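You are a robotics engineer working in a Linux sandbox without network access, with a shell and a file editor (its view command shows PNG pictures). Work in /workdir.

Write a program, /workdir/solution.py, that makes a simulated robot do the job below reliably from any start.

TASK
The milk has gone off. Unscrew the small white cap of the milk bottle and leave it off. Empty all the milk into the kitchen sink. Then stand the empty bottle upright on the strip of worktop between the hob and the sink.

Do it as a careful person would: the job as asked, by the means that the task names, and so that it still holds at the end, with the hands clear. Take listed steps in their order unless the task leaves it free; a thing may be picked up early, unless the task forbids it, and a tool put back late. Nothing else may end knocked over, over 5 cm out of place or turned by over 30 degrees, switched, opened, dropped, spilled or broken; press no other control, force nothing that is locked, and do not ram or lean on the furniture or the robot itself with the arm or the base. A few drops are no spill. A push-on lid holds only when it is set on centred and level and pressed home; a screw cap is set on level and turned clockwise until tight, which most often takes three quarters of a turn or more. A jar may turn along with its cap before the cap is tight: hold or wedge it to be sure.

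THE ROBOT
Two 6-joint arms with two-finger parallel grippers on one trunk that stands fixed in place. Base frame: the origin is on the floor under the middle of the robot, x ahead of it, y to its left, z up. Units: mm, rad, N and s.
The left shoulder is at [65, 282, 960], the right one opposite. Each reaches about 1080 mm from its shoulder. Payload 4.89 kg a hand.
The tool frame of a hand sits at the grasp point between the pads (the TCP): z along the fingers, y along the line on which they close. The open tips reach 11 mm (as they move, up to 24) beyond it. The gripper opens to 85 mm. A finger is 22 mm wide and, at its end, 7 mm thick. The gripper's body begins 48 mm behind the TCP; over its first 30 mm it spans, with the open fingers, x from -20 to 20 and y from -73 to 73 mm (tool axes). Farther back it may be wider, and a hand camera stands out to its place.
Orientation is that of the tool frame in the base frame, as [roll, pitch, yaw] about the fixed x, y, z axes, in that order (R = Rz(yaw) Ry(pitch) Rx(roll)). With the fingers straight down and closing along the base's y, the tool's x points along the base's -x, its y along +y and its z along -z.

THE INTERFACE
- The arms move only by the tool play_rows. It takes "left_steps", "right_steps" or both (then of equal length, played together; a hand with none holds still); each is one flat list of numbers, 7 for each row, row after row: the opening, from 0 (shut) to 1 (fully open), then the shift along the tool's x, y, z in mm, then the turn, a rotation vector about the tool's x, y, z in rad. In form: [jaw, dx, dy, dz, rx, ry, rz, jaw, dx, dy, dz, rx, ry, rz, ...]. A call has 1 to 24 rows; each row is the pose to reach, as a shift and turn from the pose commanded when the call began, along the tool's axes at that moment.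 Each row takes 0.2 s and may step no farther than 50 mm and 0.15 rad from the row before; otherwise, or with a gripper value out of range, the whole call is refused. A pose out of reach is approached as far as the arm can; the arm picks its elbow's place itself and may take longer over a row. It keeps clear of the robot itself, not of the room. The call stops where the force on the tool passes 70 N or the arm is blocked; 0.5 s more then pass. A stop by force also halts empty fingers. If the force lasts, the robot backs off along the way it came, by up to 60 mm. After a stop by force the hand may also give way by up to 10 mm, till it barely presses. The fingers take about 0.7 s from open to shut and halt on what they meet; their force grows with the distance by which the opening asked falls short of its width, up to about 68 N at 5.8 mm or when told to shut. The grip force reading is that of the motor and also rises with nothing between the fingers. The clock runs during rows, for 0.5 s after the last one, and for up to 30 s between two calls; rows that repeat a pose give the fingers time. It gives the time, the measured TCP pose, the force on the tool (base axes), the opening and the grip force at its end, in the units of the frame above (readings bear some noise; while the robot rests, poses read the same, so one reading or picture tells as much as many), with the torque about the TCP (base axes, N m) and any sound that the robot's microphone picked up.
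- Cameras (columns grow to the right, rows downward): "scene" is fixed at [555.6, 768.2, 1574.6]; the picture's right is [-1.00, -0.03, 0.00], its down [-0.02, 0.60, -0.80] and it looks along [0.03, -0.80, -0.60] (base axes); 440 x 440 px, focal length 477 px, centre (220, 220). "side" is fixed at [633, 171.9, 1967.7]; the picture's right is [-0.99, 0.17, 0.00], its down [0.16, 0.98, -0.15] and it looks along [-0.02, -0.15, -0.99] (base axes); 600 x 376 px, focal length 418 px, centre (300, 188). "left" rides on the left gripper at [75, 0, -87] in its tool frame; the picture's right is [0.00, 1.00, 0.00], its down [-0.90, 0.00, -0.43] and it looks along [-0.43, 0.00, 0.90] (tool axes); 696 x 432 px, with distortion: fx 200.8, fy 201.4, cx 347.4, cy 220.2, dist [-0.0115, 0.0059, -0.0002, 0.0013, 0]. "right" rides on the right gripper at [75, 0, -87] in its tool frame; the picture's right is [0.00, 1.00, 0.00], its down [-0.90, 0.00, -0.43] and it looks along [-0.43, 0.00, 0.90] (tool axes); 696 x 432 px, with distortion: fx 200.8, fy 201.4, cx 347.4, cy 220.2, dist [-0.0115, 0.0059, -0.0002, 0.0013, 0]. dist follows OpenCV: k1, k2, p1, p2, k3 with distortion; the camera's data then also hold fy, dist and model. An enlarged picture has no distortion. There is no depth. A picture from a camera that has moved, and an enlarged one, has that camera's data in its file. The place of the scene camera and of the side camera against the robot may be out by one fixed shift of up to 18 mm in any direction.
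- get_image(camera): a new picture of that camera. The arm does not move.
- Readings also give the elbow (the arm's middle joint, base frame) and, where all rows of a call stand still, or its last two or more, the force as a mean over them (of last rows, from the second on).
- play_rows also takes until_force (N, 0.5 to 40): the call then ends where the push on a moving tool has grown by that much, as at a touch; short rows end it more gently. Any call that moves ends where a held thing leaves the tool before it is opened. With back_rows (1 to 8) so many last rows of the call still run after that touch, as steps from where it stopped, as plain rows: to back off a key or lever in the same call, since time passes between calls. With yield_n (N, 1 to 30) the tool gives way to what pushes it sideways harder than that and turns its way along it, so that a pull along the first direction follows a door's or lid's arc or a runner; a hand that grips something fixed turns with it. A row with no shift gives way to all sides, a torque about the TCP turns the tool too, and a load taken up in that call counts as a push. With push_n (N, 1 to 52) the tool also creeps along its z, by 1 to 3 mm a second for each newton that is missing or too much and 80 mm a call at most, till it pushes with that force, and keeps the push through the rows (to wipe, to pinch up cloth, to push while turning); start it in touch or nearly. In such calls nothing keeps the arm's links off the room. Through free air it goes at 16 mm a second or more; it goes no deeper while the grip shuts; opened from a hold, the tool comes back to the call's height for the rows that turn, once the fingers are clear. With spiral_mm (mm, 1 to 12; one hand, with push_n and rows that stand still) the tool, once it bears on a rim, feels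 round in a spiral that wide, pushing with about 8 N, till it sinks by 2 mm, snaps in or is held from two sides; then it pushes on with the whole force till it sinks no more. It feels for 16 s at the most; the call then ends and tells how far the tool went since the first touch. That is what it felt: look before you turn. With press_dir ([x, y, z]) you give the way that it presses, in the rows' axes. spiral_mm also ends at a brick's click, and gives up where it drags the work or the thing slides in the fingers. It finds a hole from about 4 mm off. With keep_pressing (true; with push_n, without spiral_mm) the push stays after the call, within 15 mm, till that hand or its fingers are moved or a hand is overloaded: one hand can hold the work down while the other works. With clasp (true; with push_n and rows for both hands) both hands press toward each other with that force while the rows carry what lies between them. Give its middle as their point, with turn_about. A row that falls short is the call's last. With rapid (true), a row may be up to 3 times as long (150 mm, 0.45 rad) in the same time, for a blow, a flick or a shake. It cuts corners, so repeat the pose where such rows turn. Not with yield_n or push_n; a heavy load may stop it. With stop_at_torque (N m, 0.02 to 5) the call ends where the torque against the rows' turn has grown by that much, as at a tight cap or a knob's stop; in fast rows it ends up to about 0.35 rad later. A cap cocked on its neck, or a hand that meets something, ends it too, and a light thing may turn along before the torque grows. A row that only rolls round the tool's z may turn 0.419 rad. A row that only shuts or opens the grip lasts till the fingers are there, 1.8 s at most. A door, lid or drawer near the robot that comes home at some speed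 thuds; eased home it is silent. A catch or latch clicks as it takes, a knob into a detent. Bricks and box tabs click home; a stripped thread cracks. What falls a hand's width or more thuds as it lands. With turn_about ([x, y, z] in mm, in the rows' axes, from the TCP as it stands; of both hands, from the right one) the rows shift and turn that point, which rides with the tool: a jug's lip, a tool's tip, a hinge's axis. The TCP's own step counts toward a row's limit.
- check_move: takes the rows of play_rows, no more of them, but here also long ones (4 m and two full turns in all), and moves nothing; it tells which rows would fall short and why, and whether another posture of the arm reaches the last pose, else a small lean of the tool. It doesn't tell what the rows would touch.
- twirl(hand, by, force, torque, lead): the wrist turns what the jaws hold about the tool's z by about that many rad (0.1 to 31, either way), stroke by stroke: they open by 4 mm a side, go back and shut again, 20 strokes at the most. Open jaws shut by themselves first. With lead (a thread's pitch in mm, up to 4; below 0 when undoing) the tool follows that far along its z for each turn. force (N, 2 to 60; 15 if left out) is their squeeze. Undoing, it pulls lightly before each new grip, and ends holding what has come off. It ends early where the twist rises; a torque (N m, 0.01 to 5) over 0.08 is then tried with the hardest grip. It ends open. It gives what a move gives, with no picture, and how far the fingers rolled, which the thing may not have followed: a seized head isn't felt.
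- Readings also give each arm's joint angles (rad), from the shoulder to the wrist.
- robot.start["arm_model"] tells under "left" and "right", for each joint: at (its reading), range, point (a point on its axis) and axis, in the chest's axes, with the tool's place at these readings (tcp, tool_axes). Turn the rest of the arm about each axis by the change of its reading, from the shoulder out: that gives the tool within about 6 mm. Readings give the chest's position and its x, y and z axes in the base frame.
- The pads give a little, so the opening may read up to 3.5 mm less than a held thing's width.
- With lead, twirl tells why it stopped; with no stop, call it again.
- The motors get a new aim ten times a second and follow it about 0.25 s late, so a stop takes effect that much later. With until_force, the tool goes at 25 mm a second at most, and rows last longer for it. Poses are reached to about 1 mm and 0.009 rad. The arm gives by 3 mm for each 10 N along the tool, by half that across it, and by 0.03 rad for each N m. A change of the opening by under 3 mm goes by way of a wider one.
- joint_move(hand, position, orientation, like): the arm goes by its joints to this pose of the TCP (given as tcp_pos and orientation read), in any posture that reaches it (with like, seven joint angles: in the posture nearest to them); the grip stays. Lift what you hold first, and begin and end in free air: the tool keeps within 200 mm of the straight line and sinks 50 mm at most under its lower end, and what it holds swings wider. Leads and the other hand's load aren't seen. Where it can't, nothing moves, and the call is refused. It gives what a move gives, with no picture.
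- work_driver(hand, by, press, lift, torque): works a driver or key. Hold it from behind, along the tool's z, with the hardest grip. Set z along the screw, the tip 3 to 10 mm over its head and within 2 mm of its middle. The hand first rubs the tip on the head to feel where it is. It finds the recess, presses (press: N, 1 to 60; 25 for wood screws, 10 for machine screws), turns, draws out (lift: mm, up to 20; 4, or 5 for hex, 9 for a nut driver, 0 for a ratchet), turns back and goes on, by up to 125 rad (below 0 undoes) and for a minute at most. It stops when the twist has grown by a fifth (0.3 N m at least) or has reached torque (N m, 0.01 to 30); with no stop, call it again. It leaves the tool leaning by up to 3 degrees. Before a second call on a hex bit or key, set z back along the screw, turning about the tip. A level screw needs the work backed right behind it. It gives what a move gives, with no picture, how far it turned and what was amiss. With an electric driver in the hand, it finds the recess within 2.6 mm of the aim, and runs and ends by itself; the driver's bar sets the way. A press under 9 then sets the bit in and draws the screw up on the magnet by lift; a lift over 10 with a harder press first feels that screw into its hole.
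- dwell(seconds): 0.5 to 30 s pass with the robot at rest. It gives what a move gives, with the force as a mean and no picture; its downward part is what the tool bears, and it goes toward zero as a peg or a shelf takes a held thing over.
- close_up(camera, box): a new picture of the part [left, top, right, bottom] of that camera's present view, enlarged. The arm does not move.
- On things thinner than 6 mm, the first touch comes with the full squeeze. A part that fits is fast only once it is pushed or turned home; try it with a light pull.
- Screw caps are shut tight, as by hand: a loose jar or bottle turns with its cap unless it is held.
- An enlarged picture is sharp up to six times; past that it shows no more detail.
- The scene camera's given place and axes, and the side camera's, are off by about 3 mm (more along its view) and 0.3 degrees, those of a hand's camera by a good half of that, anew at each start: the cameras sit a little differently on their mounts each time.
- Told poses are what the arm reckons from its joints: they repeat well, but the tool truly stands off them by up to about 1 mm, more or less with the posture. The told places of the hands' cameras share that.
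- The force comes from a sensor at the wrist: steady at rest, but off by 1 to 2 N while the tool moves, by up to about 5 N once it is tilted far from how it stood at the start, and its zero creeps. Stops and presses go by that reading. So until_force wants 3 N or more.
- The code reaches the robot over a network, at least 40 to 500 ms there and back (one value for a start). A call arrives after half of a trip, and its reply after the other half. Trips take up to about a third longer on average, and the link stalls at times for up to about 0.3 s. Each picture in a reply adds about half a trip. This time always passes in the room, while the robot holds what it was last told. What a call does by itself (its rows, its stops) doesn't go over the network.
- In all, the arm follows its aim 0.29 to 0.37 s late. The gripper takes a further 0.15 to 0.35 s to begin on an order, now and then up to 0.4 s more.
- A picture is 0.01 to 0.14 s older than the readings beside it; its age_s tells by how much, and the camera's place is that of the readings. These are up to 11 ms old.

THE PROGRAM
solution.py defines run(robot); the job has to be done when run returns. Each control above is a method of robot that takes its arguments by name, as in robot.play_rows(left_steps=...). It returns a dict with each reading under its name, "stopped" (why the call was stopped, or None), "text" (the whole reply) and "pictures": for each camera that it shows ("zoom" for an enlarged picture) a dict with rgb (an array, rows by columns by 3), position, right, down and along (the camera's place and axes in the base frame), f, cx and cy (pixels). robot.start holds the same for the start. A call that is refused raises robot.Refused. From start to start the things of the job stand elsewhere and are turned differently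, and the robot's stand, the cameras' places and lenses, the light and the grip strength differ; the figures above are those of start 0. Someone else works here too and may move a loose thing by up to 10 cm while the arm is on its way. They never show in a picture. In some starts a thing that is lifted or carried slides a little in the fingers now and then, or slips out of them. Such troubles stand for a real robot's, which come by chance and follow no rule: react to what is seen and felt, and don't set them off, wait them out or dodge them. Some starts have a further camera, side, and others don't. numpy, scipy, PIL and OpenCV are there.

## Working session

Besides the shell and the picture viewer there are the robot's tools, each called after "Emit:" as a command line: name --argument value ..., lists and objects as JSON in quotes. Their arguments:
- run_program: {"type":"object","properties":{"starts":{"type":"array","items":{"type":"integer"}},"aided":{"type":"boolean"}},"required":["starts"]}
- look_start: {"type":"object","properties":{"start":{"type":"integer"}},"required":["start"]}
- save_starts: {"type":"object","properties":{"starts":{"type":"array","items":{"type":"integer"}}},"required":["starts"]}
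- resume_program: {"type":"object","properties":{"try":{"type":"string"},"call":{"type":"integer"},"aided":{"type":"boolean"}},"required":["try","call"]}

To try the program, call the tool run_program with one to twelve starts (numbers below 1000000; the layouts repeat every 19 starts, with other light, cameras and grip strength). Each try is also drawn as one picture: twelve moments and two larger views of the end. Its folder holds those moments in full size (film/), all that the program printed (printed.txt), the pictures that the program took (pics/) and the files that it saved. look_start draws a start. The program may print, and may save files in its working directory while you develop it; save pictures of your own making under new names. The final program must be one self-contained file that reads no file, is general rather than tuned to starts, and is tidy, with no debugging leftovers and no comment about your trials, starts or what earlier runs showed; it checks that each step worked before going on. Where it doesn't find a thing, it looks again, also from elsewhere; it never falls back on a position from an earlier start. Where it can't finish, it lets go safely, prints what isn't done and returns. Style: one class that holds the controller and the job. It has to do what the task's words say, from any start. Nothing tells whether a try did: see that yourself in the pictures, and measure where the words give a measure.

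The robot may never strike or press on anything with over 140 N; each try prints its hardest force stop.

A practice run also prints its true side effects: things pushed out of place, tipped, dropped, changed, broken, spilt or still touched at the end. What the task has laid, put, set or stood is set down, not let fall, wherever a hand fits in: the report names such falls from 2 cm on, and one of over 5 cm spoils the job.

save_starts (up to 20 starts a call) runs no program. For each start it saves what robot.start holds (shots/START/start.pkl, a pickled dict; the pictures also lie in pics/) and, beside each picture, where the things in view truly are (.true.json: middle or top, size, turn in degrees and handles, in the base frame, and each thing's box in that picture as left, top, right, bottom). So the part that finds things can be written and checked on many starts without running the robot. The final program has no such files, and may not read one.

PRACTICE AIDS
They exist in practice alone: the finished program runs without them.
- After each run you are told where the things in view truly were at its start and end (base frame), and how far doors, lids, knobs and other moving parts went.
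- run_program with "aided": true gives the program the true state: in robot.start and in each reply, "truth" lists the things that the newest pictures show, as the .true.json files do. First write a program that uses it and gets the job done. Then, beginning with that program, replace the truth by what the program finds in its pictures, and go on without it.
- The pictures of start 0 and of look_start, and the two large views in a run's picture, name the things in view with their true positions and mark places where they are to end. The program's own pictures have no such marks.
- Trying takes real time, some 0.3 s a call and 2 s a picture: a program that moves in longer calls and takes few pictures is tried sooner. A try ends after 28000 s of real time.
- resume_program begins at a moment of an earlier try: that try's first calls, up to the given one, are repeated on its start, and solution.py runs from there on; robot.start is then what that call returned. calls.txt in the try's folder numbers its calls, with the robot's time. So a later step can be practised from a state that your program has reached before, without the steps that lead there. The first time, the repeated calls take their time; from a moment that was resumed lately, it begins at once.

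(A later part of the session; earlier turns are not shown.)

View /workdir/dev/m_scene.png

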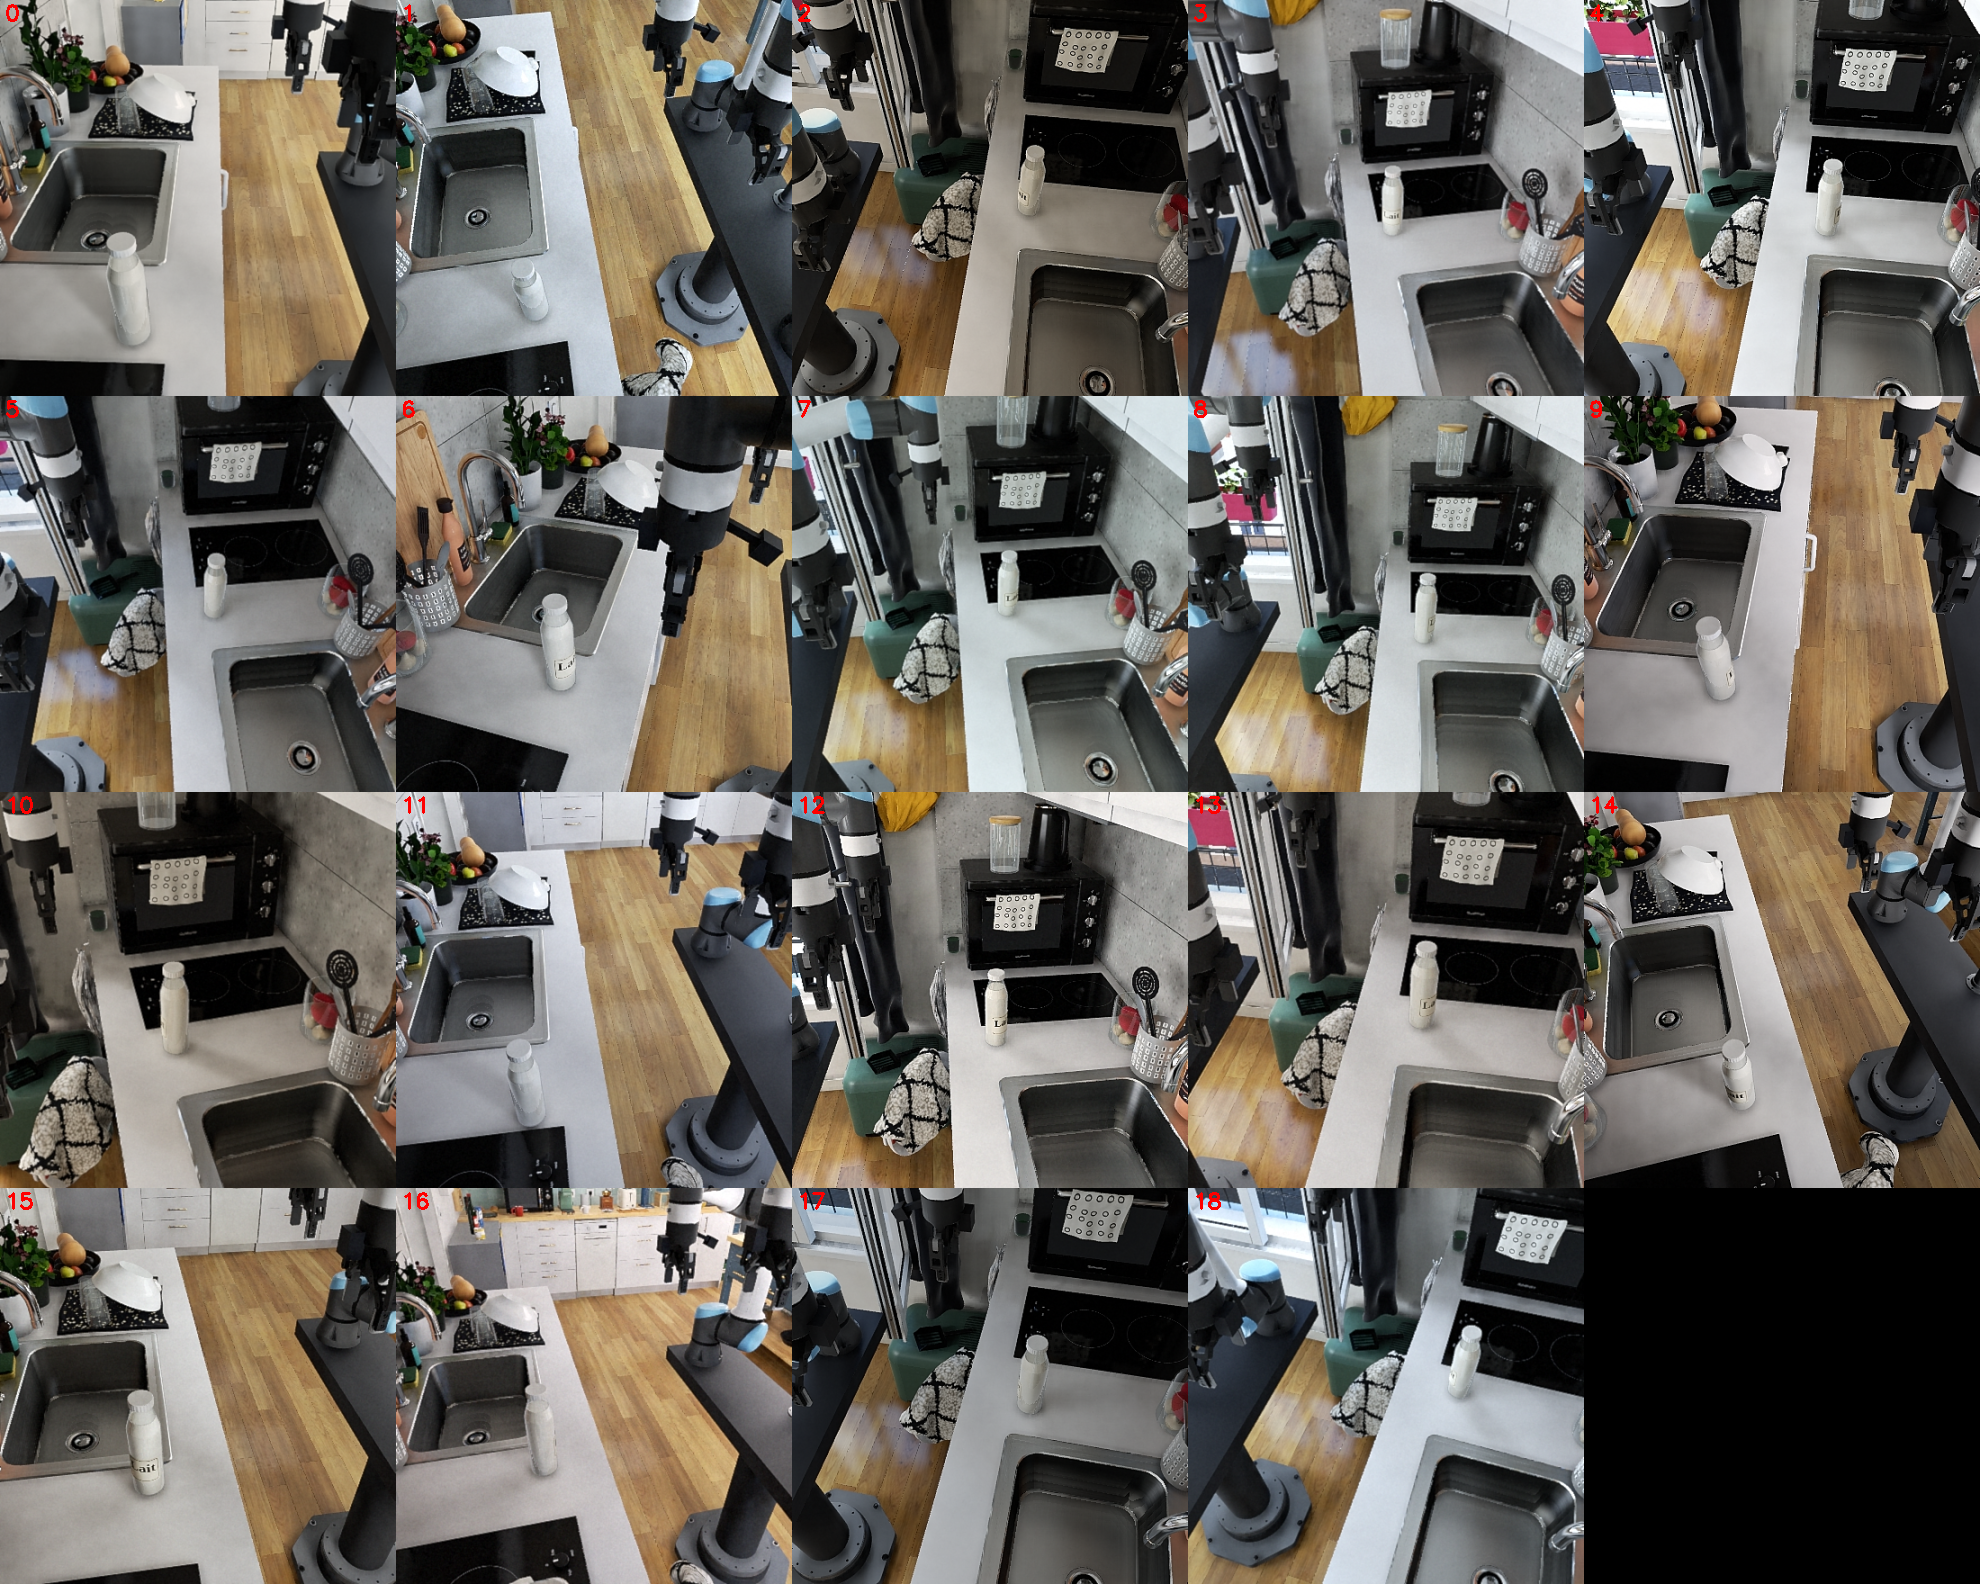

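View /workdir/dev/m_side.png

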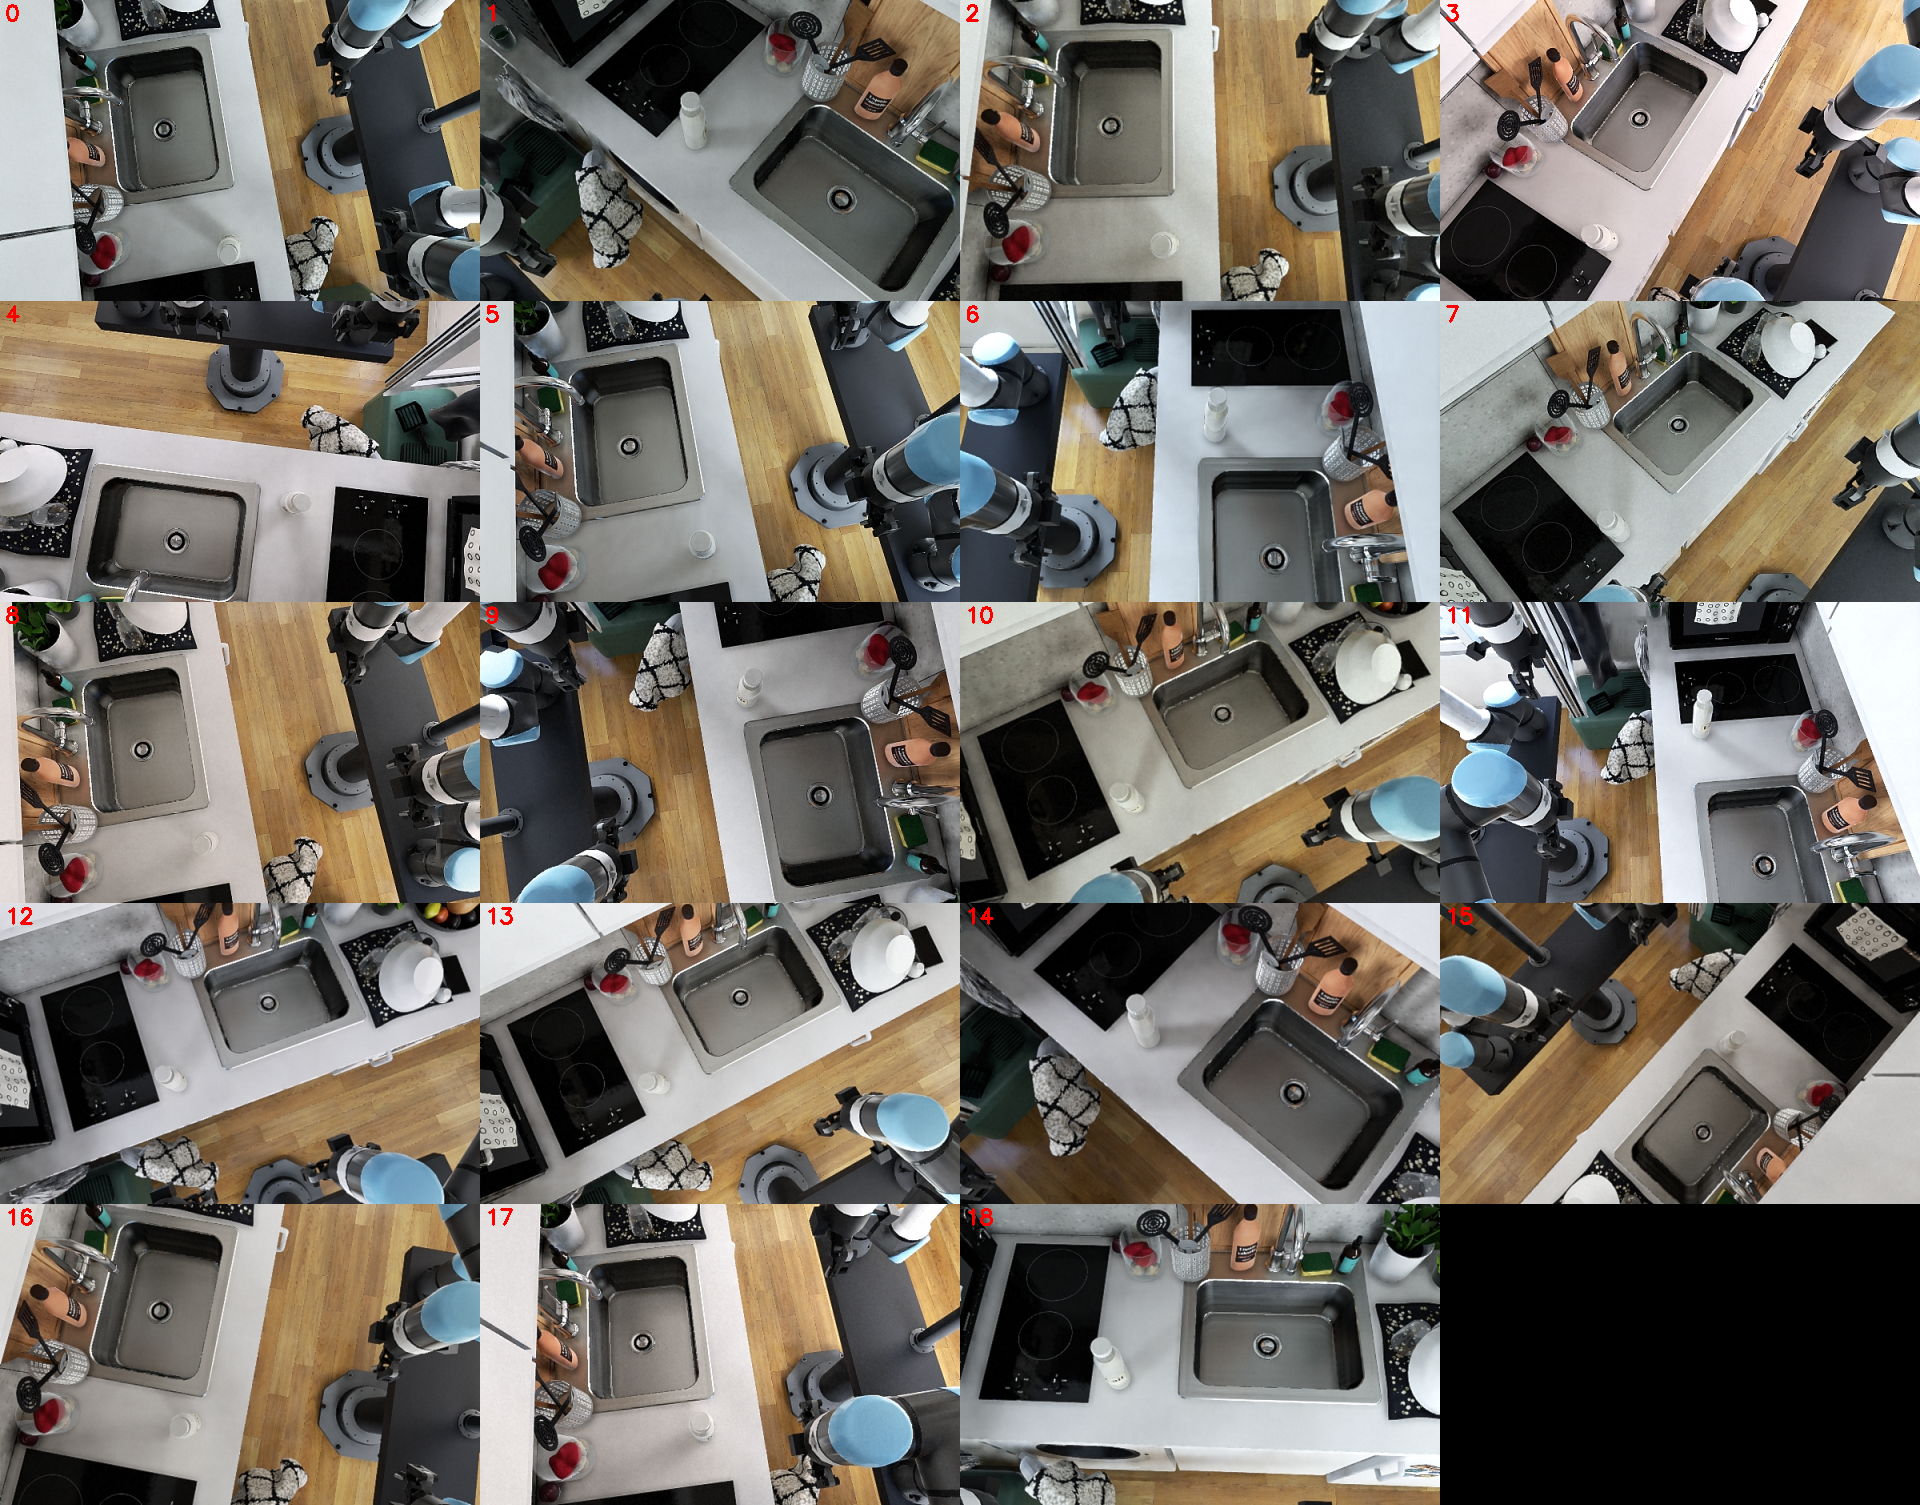

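Emit:
save_starts --starts '[19,20,21,22,23,24,25,26,27,28,29,30,31,32,33,34,35,36,37,38]'

```text
shots/19: start.pkl, pics/000_scene.true.json, pics/000_right.true.json, pics/000_left.true.json, pics/000_side.true.json
shots/20: start.pkl, pics/000_scene.true.json, pics/000_right.true.json, pics/000_left.true.json, pics/000_side.true.json
shots/21: start.pkl, pics/000_scene.true.json, pics/000_right.true.json, pics/000_left.true.json, pics/000_side.true.json
shots/22: start.pkl, pics/000_scene.true.json, pics/000_right.true.json, pics/000_left.true.json, pics/000_side.true.json
shots/23: start.pkl, pics/000_scene.true.json, pics/000_right.true.json, pics/000_left.true.json, pics/000_side.true.json
shots/24: start.pkl, pics/000_scene.true.json, pics/000_right.true.json, pics/000_left.true.json, pics/000_side.true.json
shots/25: start.pkl, pics/000_scene.true.json, pics/000_right.true.json, pics/000_left.true.json, pics/000_side.true.json
shots/26: start.pkl, pics/000_scene.true.json, pics/000_right.true.json, pics/000_left.true.json, pics/000_side.true.json
shots/27: start.pkl, pics/000_scene.true.json, pics/000_right.true.json, pics/000_left.true.json, pics/000_side.true.json
shots/28: start.pkl, pics/000_scene.true.json, pics/000_right.true.json, pics/000_left.true.json, pics/000_side.true.json
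shots/29: start.pkl, pics/000_scene.true.json, pics/000_right.true.json, pics/000_left.true.json, pics/000_side.true.json
shots/30: start.pkl, pics/000_scene.true.json, pics/000_right.true.json, pics/000_left.true.json, pics/000_side.true.json
shots/31: start.pkl, pics/000_scene.true.json, pics/000_right.true.json, pics/000_left.true.json, pics/000_side.true.json
shots/32: start.pkl, pics/000_scene.true.json, pics/000_right.true.json, pics/000_left.true.json, pics/000_side.true.json
shots/33: start.pkl, pics/000_scene.true.json, pics/000_right.true.json, pics/000_left.true.json, pics/000_side.true.json
shots/34: start.pkl, pics/000_scene.true.json, pics/000_right.true.json, pics/000_left.true.json, pics/000_side.true.json
shots/35: start.pkl, pics/000_scene.true.json, pics/000_right.true.json, pics/000_left.true.json, pics/000_side.true.json
shots/36: start.pkl, pics/000_scene.true.json, pics/000_right.true.json, pics/000_left.true.json, pics/000_side.true.json
shots/37: start.pkl, pics/000_scene.true.json, pics/000_right.true.json, pics/000_left.true.json, pics/000_side.true.json
shots/38: start.pkl, pics/000_scene.true.json, pics/000_right.true.json, pics/000_left.true.json, pics/000_side.true.json
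```

```bash
cd /workdir && cat > dev/montage2.py <<'E'
import pickle, numpy as np, cv2
ims=[]
for s in (1,6,7,8,10,16):
    d=pickle.load(open(f'shots/{s}/start.pkl','rb'))
    for cam in ('left','right'):
        im=d['pictures'][cam]['rgb'][:,:,::-1].copy()[150:]
        cv2.putText(im,str(s)+cam,(5,20),0,0.7,(0,0,255),2)
        ims.append(im)
cv2.imwrite(f'dev/m_hand.png',np.vstack([np.hstack(ims[i:i+2]) for i in range(0,12,2)]))
E
python3 dev/montage2.py
```

```text
(no output)
```

View /workdir/dev/m_hand.png

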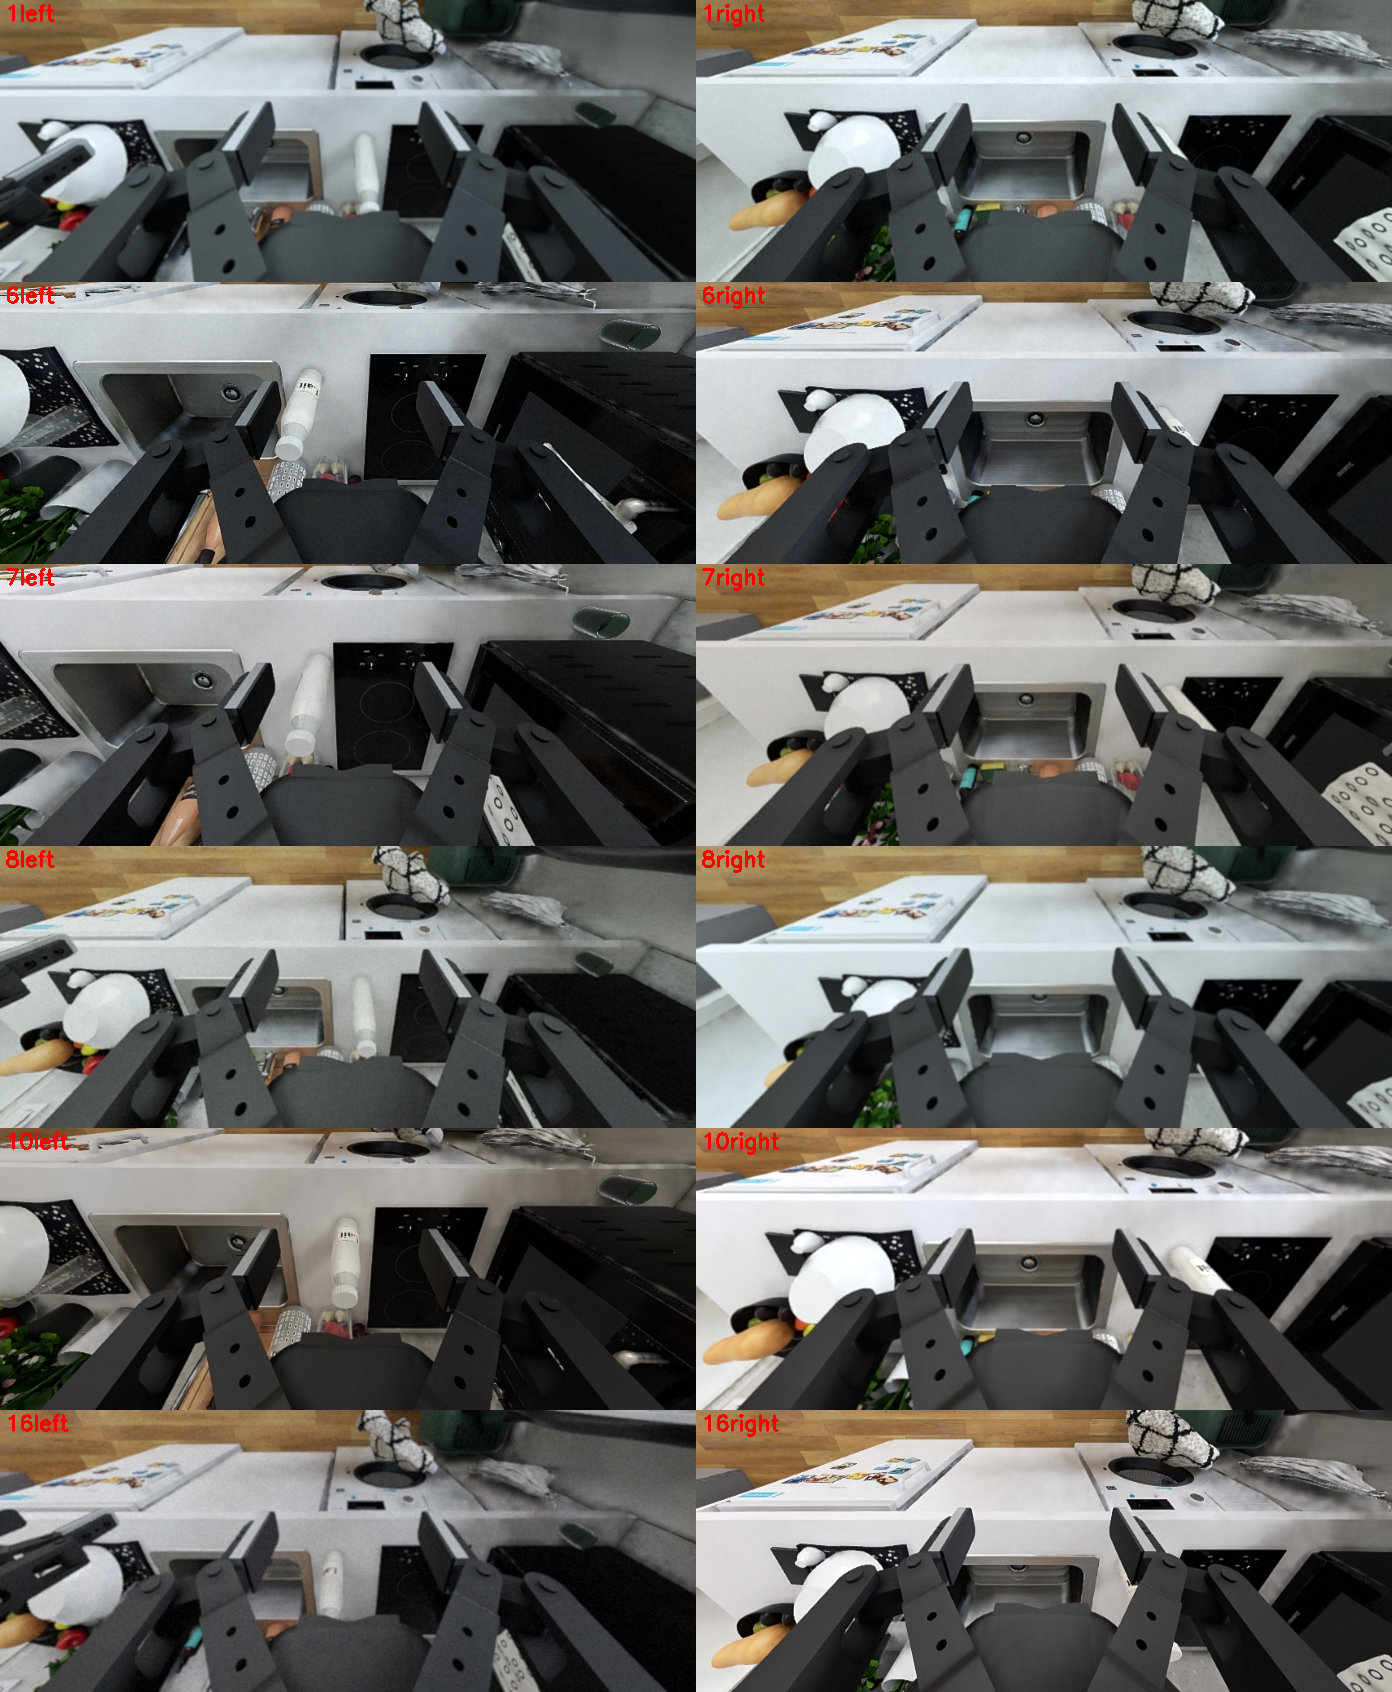

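```bash
cd /workdir && cat > dev/common.py <<'E'
import pickle, numpy as np, cv2, json, glob
def load(s):
    d=pickle.load(open(f'/workdir/shots/{s}/start.pkl','rb'))
    T={}
    for f in glob.glob(f'/workdir/shots/{s}/pics/*.true.json'):
        for t in json.load(open(f))['things']: T[t['name']]=t
    return d,T
def project(p,P):
    P=np.asarray(P,float)-np.asarray(p['position'])
    z=P@np.asarray(p['along']); x=P@np.asarray(p['right'])/z; y=P@np.asarray(p['down'])/z
    if p.get('dist') is not None:
        k1,k2,p1,p2,k3=p['dist']; r2=x*x+y*y; g=1+k1*r2+k2*r2*r2+k3*r2**3
        x,y=x*g+2*p1*x*y+p2*(r2+2*x*x), y*g+p1*(r2+2*y*y)+2*p2*x*y
    return np.stack([p['cx']+p['f']*x,p['cy']+p.get('fy',p['f'])*y],-1)
E
cat > dev/ortho.py <<'E'
from common import *
for s in range(39):
    d,T=load(s)
    g=np.array(T['worktop by the hob']['top']); b=np.array(T['milk bottle']['centre'])
    print(s,g,b-g,T['milk bottle']['size'],np.array(T['sink bowl']['centre'])-g,T['sink bowl']['yaw'],[ (k,(np.array(v['centre'])-g).tolist()) for k,v in T.items() if k not in('milk bottle','milk bottle cap','sink bowl','worktop by the hob')])
ims=[]
for s in (12,13):
    d,T=load(s); g=np.array(T['worktop by the hob']['top'])
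    ys=np.arange(600,-1100,-1.); xs=np.arange(500,-350,-1.)
    Y,X=np.meshgrid(ys,xs); P=np.stack([X,Y,0*X],-1)+g
    uv=project(d['pictures']['side'],P).astype(np.float32)
    im=cv2.remap(d['pictures']['side']['rgb'][:,:,::-1].copy(),uv[...,0]-.5,uv[...,1]-.5,cv2.INTER_CUBIC)
    for y in range(-1000,601,100):
        cv2.line(im,(600-y,0),(600-y,850),(0,255,255),1); cv2.putText(im,str(y),(600-y,845),0,.5,(0,0,255))
    for x in range(-300,501,100):
        cv2.line(im,(0,500-x),(1700,500-x),(0,255,255),1); cv2.putText(im,str(x),(0,500-x),0,.5,(0,0,255))
    ims.append(im)
cv2.imwrite('/workdir/dev/ortho.png',np.vstack(ims))
E
cd dev && python3 ortho.py
```

```text
0 [730. 250. 910.] [-53.  40. 110.] [62.0, 62.0, 220.0] [ 107. -390. -158.] -90.0 []
1 [780. 250. 910.] [-50.  16. 110.] [62.0, 62.0, 220.0] [ 107. -390. -158.] -90.0 []
2 [780. 250. 910.] [-78.   5. 110.] [62.0, 62.0, 220.0] [ 106. -390. -158.] -90.0 []
3 [780. 200. 910.] [-73.  59. 110.] [62.0, 62.0, 220.0] [ 107. -390. -158.] -90.0 [('kitchen window handle', [-505.0, 428.0, 370.0])]
4 [780. 250. 910.] [-48. -34. 110.] [62.0, 62.0, 220.0] [ 106. -390. -158.] -90.0 [('kitchen window handle', [-505.0, 428.0, 370.0])]
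5 [780. 250. 910.] [-69.   6. 110.] [62.0, 62.0, 220.0] [ 106. -390. -158.] -90.0 []
6 [730. 250. 910.] [-46. -50. 110.] [62.0, 62.0, 220.0] [ 106. -390. -158.] -90.0 [('back hob knob', [-70.0, 195.0, 10.0])]
7 [780. 200. 910.] [-56.  65. 110.] [62.0, 62.0, 220.0] [ 106. -390. -158.] -90.0 [('back hob knob', [-70.0, 195.0, 10.0]), ('kitchen window handle', [-505.0, 428.0, 370.0]), ('oven cloth', [41.0, 392.0, 255.0]), ('front hob knob', [-70.0, 295.0, 10.0])]
8 [830. 250. 910.] [-74. -27. 110.] [62.0, 62.0, 220.0] [ 106. -390. -158.] -90.0 []
9 [780. 300. 910.] [-69. -56. 110.] [62.0, 62.0, 220.0] [ 107. -390. -158.] -90.0 []
10 [730. 300. 910.] [-56.  27. 110.] [62.0, 62.0, 220.0] [ 106. -390. -158.] -90.0 [('back hob knob', [-70.0, 195.0, 10.0])]
11 [780. 200. 910.] [-47.  65. 110.] [62.0, 62.0, 220.0] [ 106. -390. -158.] -90.0 []
12 [780. 200. 910.] [-79.  28. 110.] [62.0, 62.0, 220.0] [ 106. -390. -158.] -90.0 [('kitchen window handle', [-505.0, 428.0, 370.0])]
13 [780. 200. 910.] [-50.  16. 110.] [62.0, 62.0, 220.0] [ 106. -390. -158.] -90.0 [('kitchen window handle', [-505.0, 428.0, 370.0]), ('back hob knob', [-70.0, 195.0, 10.0])]
14 [780. 250. 910.] [-51.   3. 110.] [62.0, 62.0, 220.0] [ 106. -390. -158.] -90.0 []
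15 [780. 300. 910.] [-43. -78. 110.] [62.0, 62.0, 220.0] [ 106. -390. -158.] -90.0 []
16 [830. 200. 910.] [-66. -48. 110.] [62.0, 62.0, 220.0] [ 106. -390. -158.] -90.0 []
17 [730. 250. 910.] [-53. -38. 110.] [62.0, 62.0, 220.0] [ 107. -390. -158.] -90.0 [('back hob knob', [-70.0, 195.0, 10.0]), ('front hob knob', [-70.0, 295.0, 10.0])]
18 [780. 200. 910.] [-48.  29. 110.] [62.0, 62.0, 220.0] [ 106. -390. -158.] -90.0 []
19 [730. 250. 910.] [-53.  40. 110.] [62.0, 62.0, 220.0] [ 106. -390. -158.] -90.0 [('back hob knob', [-70.0, 195.0, 10.0])]
20 [780. 250. 910.] [-50.  16. 110.] [62.0, 62.0, 220.0] [ 106. -390. -158.] -90.0 []
21 [780. 250. 910.] [-78.   5. 110.] [62.0, 62.0, 220.0] [ 106. -390. -158.] -90.0 []
22 [780. 200. 910.] [-73.  59. 110.] [62.0, 62.0, 220.0] [ 106. -390. -158.] -90.0 [('kitchen window handle', [-505.0, 428.0, 370.0])]
23 [780. 250. 910.] [-48. -34. 110.] [62.0, 62.0, 220.0] [ 106. -390. -158.] -90.0 []
24 [780. 250. 910.] [-69.   6. 110.] [62.0, 62.0, 220.0] [ 107. -390. -158.] -90.0 []
25 [730. 250. 910.] [-46. -50. 110.] [62.0, 62.0, 220.0] [ 106. -390. -158.] -90.0 []
26 [780. 200. 910.] [-56.  65. 110.] [62.0, 62.0, 220.0] [ 106. -390. -158.] -90.0 [('kitchen window handle', [-505.0, 428.0, 370.0]), ('back hob knob', [-70.0, 195.0, 10.0]), ('front hob knob', [-70.0, 295.0, 10.0])]
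27 [830. 250. 910.] [-74. -27. 110.] [62.0, 62.0, 220.0] [ 106. -390. -158.] -90.0 []
28 [780. 300. 910.] [-69. -56. 110.] [62.0, 62.0, 220.0] [ 107. -390. -158.] -90.0 []
29 [730. 300. 910.] [-56.  27. 110.] [62.0, 62.0, 220.0] [ 106. -390. -158.] -90.0 []
30 [780. 200. 910.] [-47.  65. 110.] [62.0, 62.0, 220.0] [ 106. -390. -158.] -90.0 [('back hob knob', [-70.0, 195.0, 10.0])]
31 [780. 200. 910.] [-79.  28. 110.] [62.0, 62.0, 220.0] [ 106. -390. -158.] -90.0 [('back hob knob', [-70.0, 195.0, 10.0]), ('front hob knob', [-70.0, 295.0, 10.0]), ('oven cloth', [41.0, 392.0, 255.0])]
32 [780. 200. 910.] [-50.  16. 110.] [62.0, 62.0, 220.0] [ 106. -390. -158.] -90.0 []
33 [780. 250. 910.] [-51.   3. 110.] [62.0, 62.0, 220.0] [ 106. -390. -158.] -90.0 []
34 [780. 300. 910.] [-43. -78. 110.] [62.0, 62.0, 220.0] [ 106. -390. -158.] -90.0 [('back hob knob', [-70.0, 195.0, 10.0])]
35 [830. 200. 910.] [-66. -48. 110.] [62.0, 62.0, 220.0] [ 106. -390. -158.] -90.0 [('back hob knob', [-70.0, 195.0, 10.0])]
36 [730. 250. 910.] [-53. -38. 110.] [62.0, 62.0, 220.0] [ 106. -390. -158.] -90.0 [('back hob knob', [-70.0, 195.0, 10.0])]
37 [780. 200. 910.] [-48.  29. 110.] [62.0, 62.0, 220.0] [ 106. -390. -158.] -90.0 [('back hob knob', [-70.0, 195.0, 10.0])]
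38 [730. 250. 910.] [-53.  40. 110.] [62.0, 62.0, 220.0] [ 106. -390. -158.] -90.0 [('back hob knob', [-70.0, 195.0, 10.0]), ('oven cloth', [41.0, 392.0, 255.0]), ('front hob knob', [-70.0, 295.0, 10.0])]
```

View /workdir/dev/ortho.png

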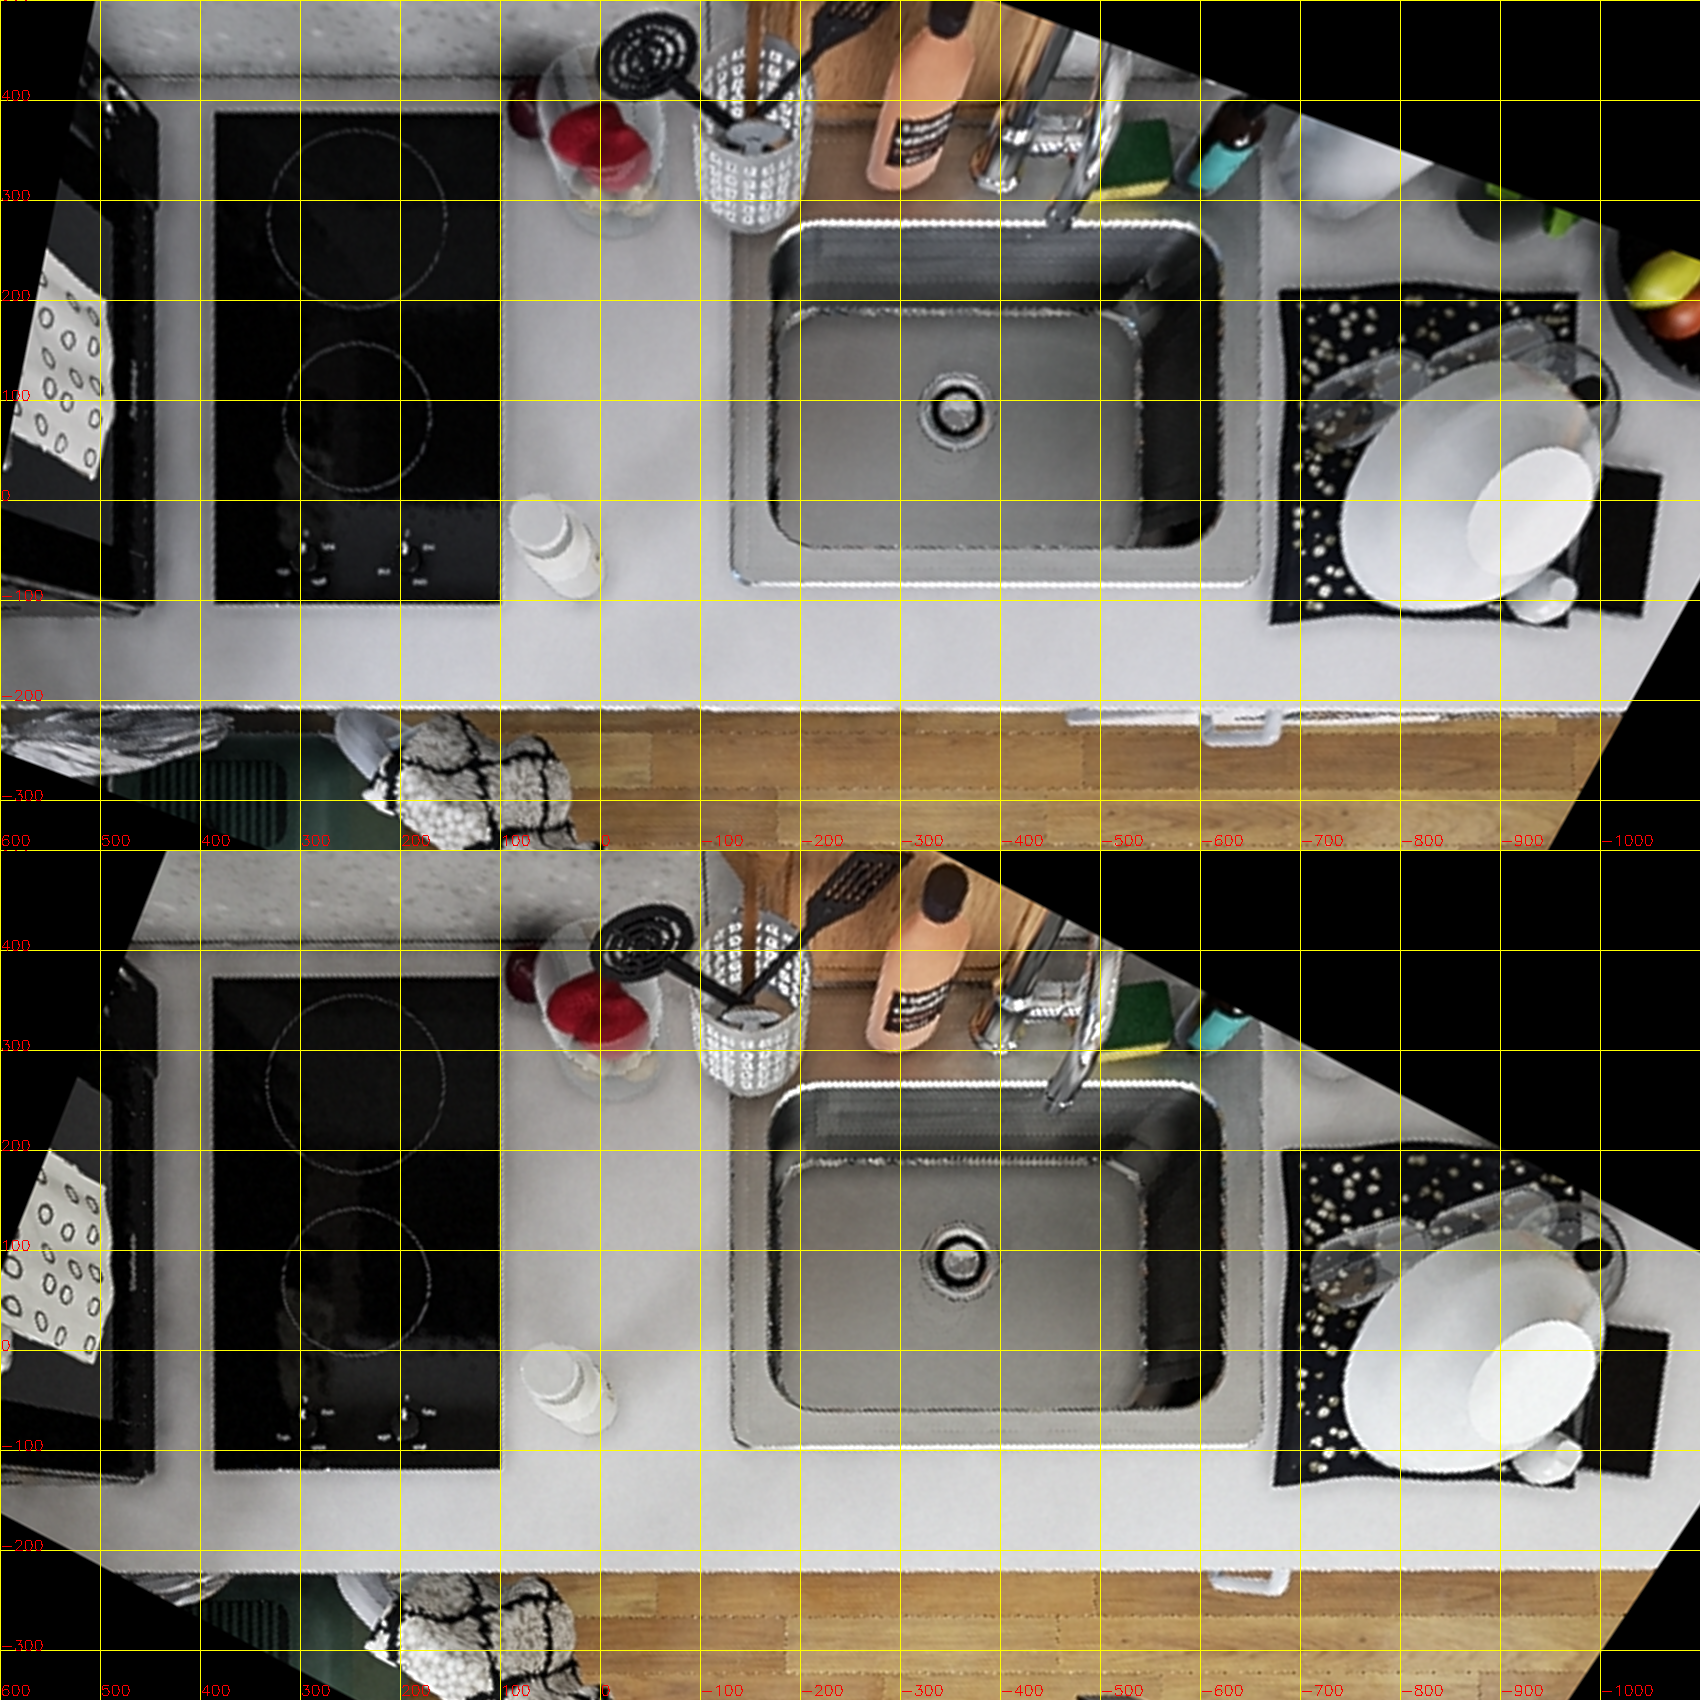

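```bash
cd /workdir/dev && cat > kin.py <<'E'
from common import *
from scipy.spatial.transform import Rotation as Rot
from scipy.optimize import least_squares
M=load(0)[0]['arm_model']
def fk(hand,q,pts=False):
    m=M[hand]; R=np.eye(3); t=np.zeros(3); P=[]
    for a,p,q0,qi in zip(m['axis'],m['point'],m['at'],q):
        p=np.array(p); P.append(R@p+t+[0,0,960])
        r=Rot.from_rotvec(np.array(a)*(qi-q0)).as_matrix()
        t=R@(p-r@p)+t; R=R@r
    o=(R@np.array(m['tcp'])+t+[0,0,960], R@np.array(m['tool_axes']).T)
    return o+(np.array(P),) if pts else o
def ik(hand,p,R,q0):
    def f(x):
        q=np.insert(x,2,0); a,b=fk(hand,q)
        return np.r_[a-p,300*Rot.from_matrix(b@R.T).as_rotvec()]
    r=least_squares(f,np.delete(q0,2)); return np.insert(r.x,2,0),np.abs(r.fun).max()
def side(h,roll=0,pitch=0):
    z=np.array([np.cos(h)*np.cos(pitch),np.sin(h)*np.cos(pitch),-np.sin(pitch)]); y=np.array([np.sin(h),-np.cos(h),0]); x=np.cross(y,z)
    return np.c_[x,y,z]@Rot.from_rotvec([0,0,roll]).as_matrix()
def down(yaw): return Rot.from_rotvec([0,0,yaw]).as_matrix()@np.diag([-1.,1,-1])
if __name__=='__main__':
    np.set_printoptions(precision=2,suppress=True,linewidth=200)
    for p,h in (((450,-50,1200),.8),((450,-50,1050),.8),((677,290,1020),.8),((764,152,1020),.8),((674,327,1020),.8),((830,300,1020),.8),((780,-100,1050),.8),((850,-100,1050),.4),((850,-50,1050),0)):
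        q,e=ik('right',np.array(p),side(h),[.6,.3,0,1.5,.3,-1.5,0]); print(p,h,q,round(e,2),fk('right',q,1)[2][3:6].round().tolist())
    for p in ((677,290,1140),(764,152,1140),(764,152,1240),(830,250,1140),(560,440,930),(660,400,930),(930,250,930)):
        q,e=ik('left',np.array(p),down(0),M['left']['at']); print(p,q,round(e,2),fk('left',q,1)[2][3:6].round().tolist())
E
python3 kin.py
```

```text
(450, -50, 1200) 0.8 [ 0.26 -0.29  0.    2.03  0.17 -1.03  0.  ] 0.0 [[-60.0, -444.0, 1367.0], [313.0, -346.0, 1300.0], [281.0, -224.0, 1300.0]]
(450, -50, 1050) 0.8 [ 0.26 -0.12  0.    2.33  0.63 -1.03  0.  ] 0.0 [[8.0, -426.0, 1382.0], [313.0, -346.0, 1150.0], [281.0, -224.0, 1150.0]]
(677, 290, 1020) 0.8 [ 0.68  0.83  0.    1.06  0.33 -1.45  0.  ] 0.0 [[300.0, -216.0, 1246.0], [588.0, 18.0, 1120.0], [508.0, 116.0, 1120.0]]
(764, 152, 1020) 0.8 [ 0.44  0.76  0.    1.21  0.39 -1.21  0.  ] 0.0 [[321.0, -290.0, 1269.0], [649.0, -137.0, 1120.0], [595.0, -22.0, 1120.0]]
(674, 327, 1020) 0.8 [ 0.72  0.91  0.    0.93  0.26 -1.5   0.  ] 0.0 [[306.0, -193.0, 1222.0], [590.0, 58.0, 1120.0], [505.0, 153.0, 1120.0]]
(830, 300, 1020) 0.8 [ 0.57  1.37  0.   -0.   -0.2  -1.34  0.  ] 0.1 [[407.0, -189.0, 1043.0], [730.0, 20.0, 1120.0], [661.0, 126.0, 1120.0]]
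(780, -100, 1050) 0.8 [ 0.02  0.51  0.    1.54  0.48 -0.79  0.  ] 0.0 [[267.0, -408.0, 1331.0], [614.0, -401.0, 1150.0], [611.0, -274.0, 1150.0]]
(850, -100, 1050) 0.4 [ 0.16  0.6   0.    1.4   0.43 -1.33  0.  ] 0.0 [[294.0, -376.0, 1312.0], [647.0, -320.0, 1150.0], [627.0, -194.0, 1150.0]]
(850, -50, 1050) 0 [ 0.39  0.71  0.    1.2   0.34 -1.96 -0.  ] 0.0 [[315.0, -308.0, 1281.0], [656.0, -167.0, 1150.0], [608.0, -50.0, 1150.0]]
(677, 290, 1140) [-0.01  0.3   0.    1.23  1.53  1.57 -0.01] 0.0 [[184.0, 414.0, 1366.0], [576.0, 416.0, 1382.0], [577.0, 289.0, 1382.0]]
(764, 152, 1140) [0.18 0.65 0.   0.7  1.35 1.57 0.18] 0.0 [[313.0, 366.0, 1297.0], [689.0, 295.0, 1382.0], [666.0, 170.0, 1382.0]]
(764, 152, 1240) [0.18 0.89 0.   0.   0.9  1.57 0.18] 4.63 [[382.0, 353.0, 1229.0], [681.0, 298.0, 1477.0], [658.0, 173.0, 1477.0]]
(830, 250, 1140) [0.05 0.81 0.   0.43 1.24 1.57 0.05] 0.0 [[366.0, 399.0, 1254.0], [736.0, 382.0, 1382.0], [730.0, 255.0, 1382.0]]
(560, 440, 930) [-0.31  0.12  0.    2.02  2.14  1.57 -0.31] 0.0 [[111.0, 429.0, 1382.0], [426.0, 530.0, 1172.0], [465.0, 409.0, 1172.0]]
(660, 400, 930) [-0.19  0.34  0.    1.73  2.07  1.57 -0.19] 0.0 [[200.0, 440.0, 1361.0], [538.0, 506.0, 1172.0], [562.0, 381.0, 1172.0]]
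(930, 250, 930) [0.04 1.14 0.   0.35 1.48 1.57 0.04] 0.0 [[445.0, 397.0, 1138.0], [835.0, 381.0, 1172.0], [830.0, 254.0, 1172.0]]
```

Emit:
look_start --start 7

```text
time: 0.0
left_tcp_pos: [519.3, 334.0, 1240.9]
left_orientation: [-3.138, -0.002, -3.14]
left_wrist_force: [0.0, 0.0, 0.0]
left_ft_torque: [0.0, 0.0, 0.0]
left_width: 85.1
left_grasp_force: 0.1
left_joint angles: [-0.108, -0.073, 0.0, 1.389, 1.312, 1.567, -0.105]
left_elbow: [29.9, 410.1, 1384.0]
right_tcp_pos: [370.1, -116.0, 1305.2]
right_orientation: [-3.141, -0.001, 3.142]
right_wrist_force: [0.0, 0.0, 0.0]
right_ft_torque: [0.0, 0.0, 0.0]
right_width: 85.1
right_grasp_force: 0.0
right_joint angles: [0.461, -0.101, 0.0, 1.237, 1.136, 1.569, 0.463]
right_elbow: [19.1, -433.1, 1382.9]
chest position: [-0.1, -0.1, 960.0]
chest axes: [[1.0, -0.0002, 0.0], [0.0002, 1.0, 0.0], [0.0, 0.0, 1.0]]
pictures: runs/003_start7/pics/000_scene.png, runs/003_start7/pics/000_right.png, runs/003_start7/pics/000_left.png, runs/003_start7/pics/000_side.png
```

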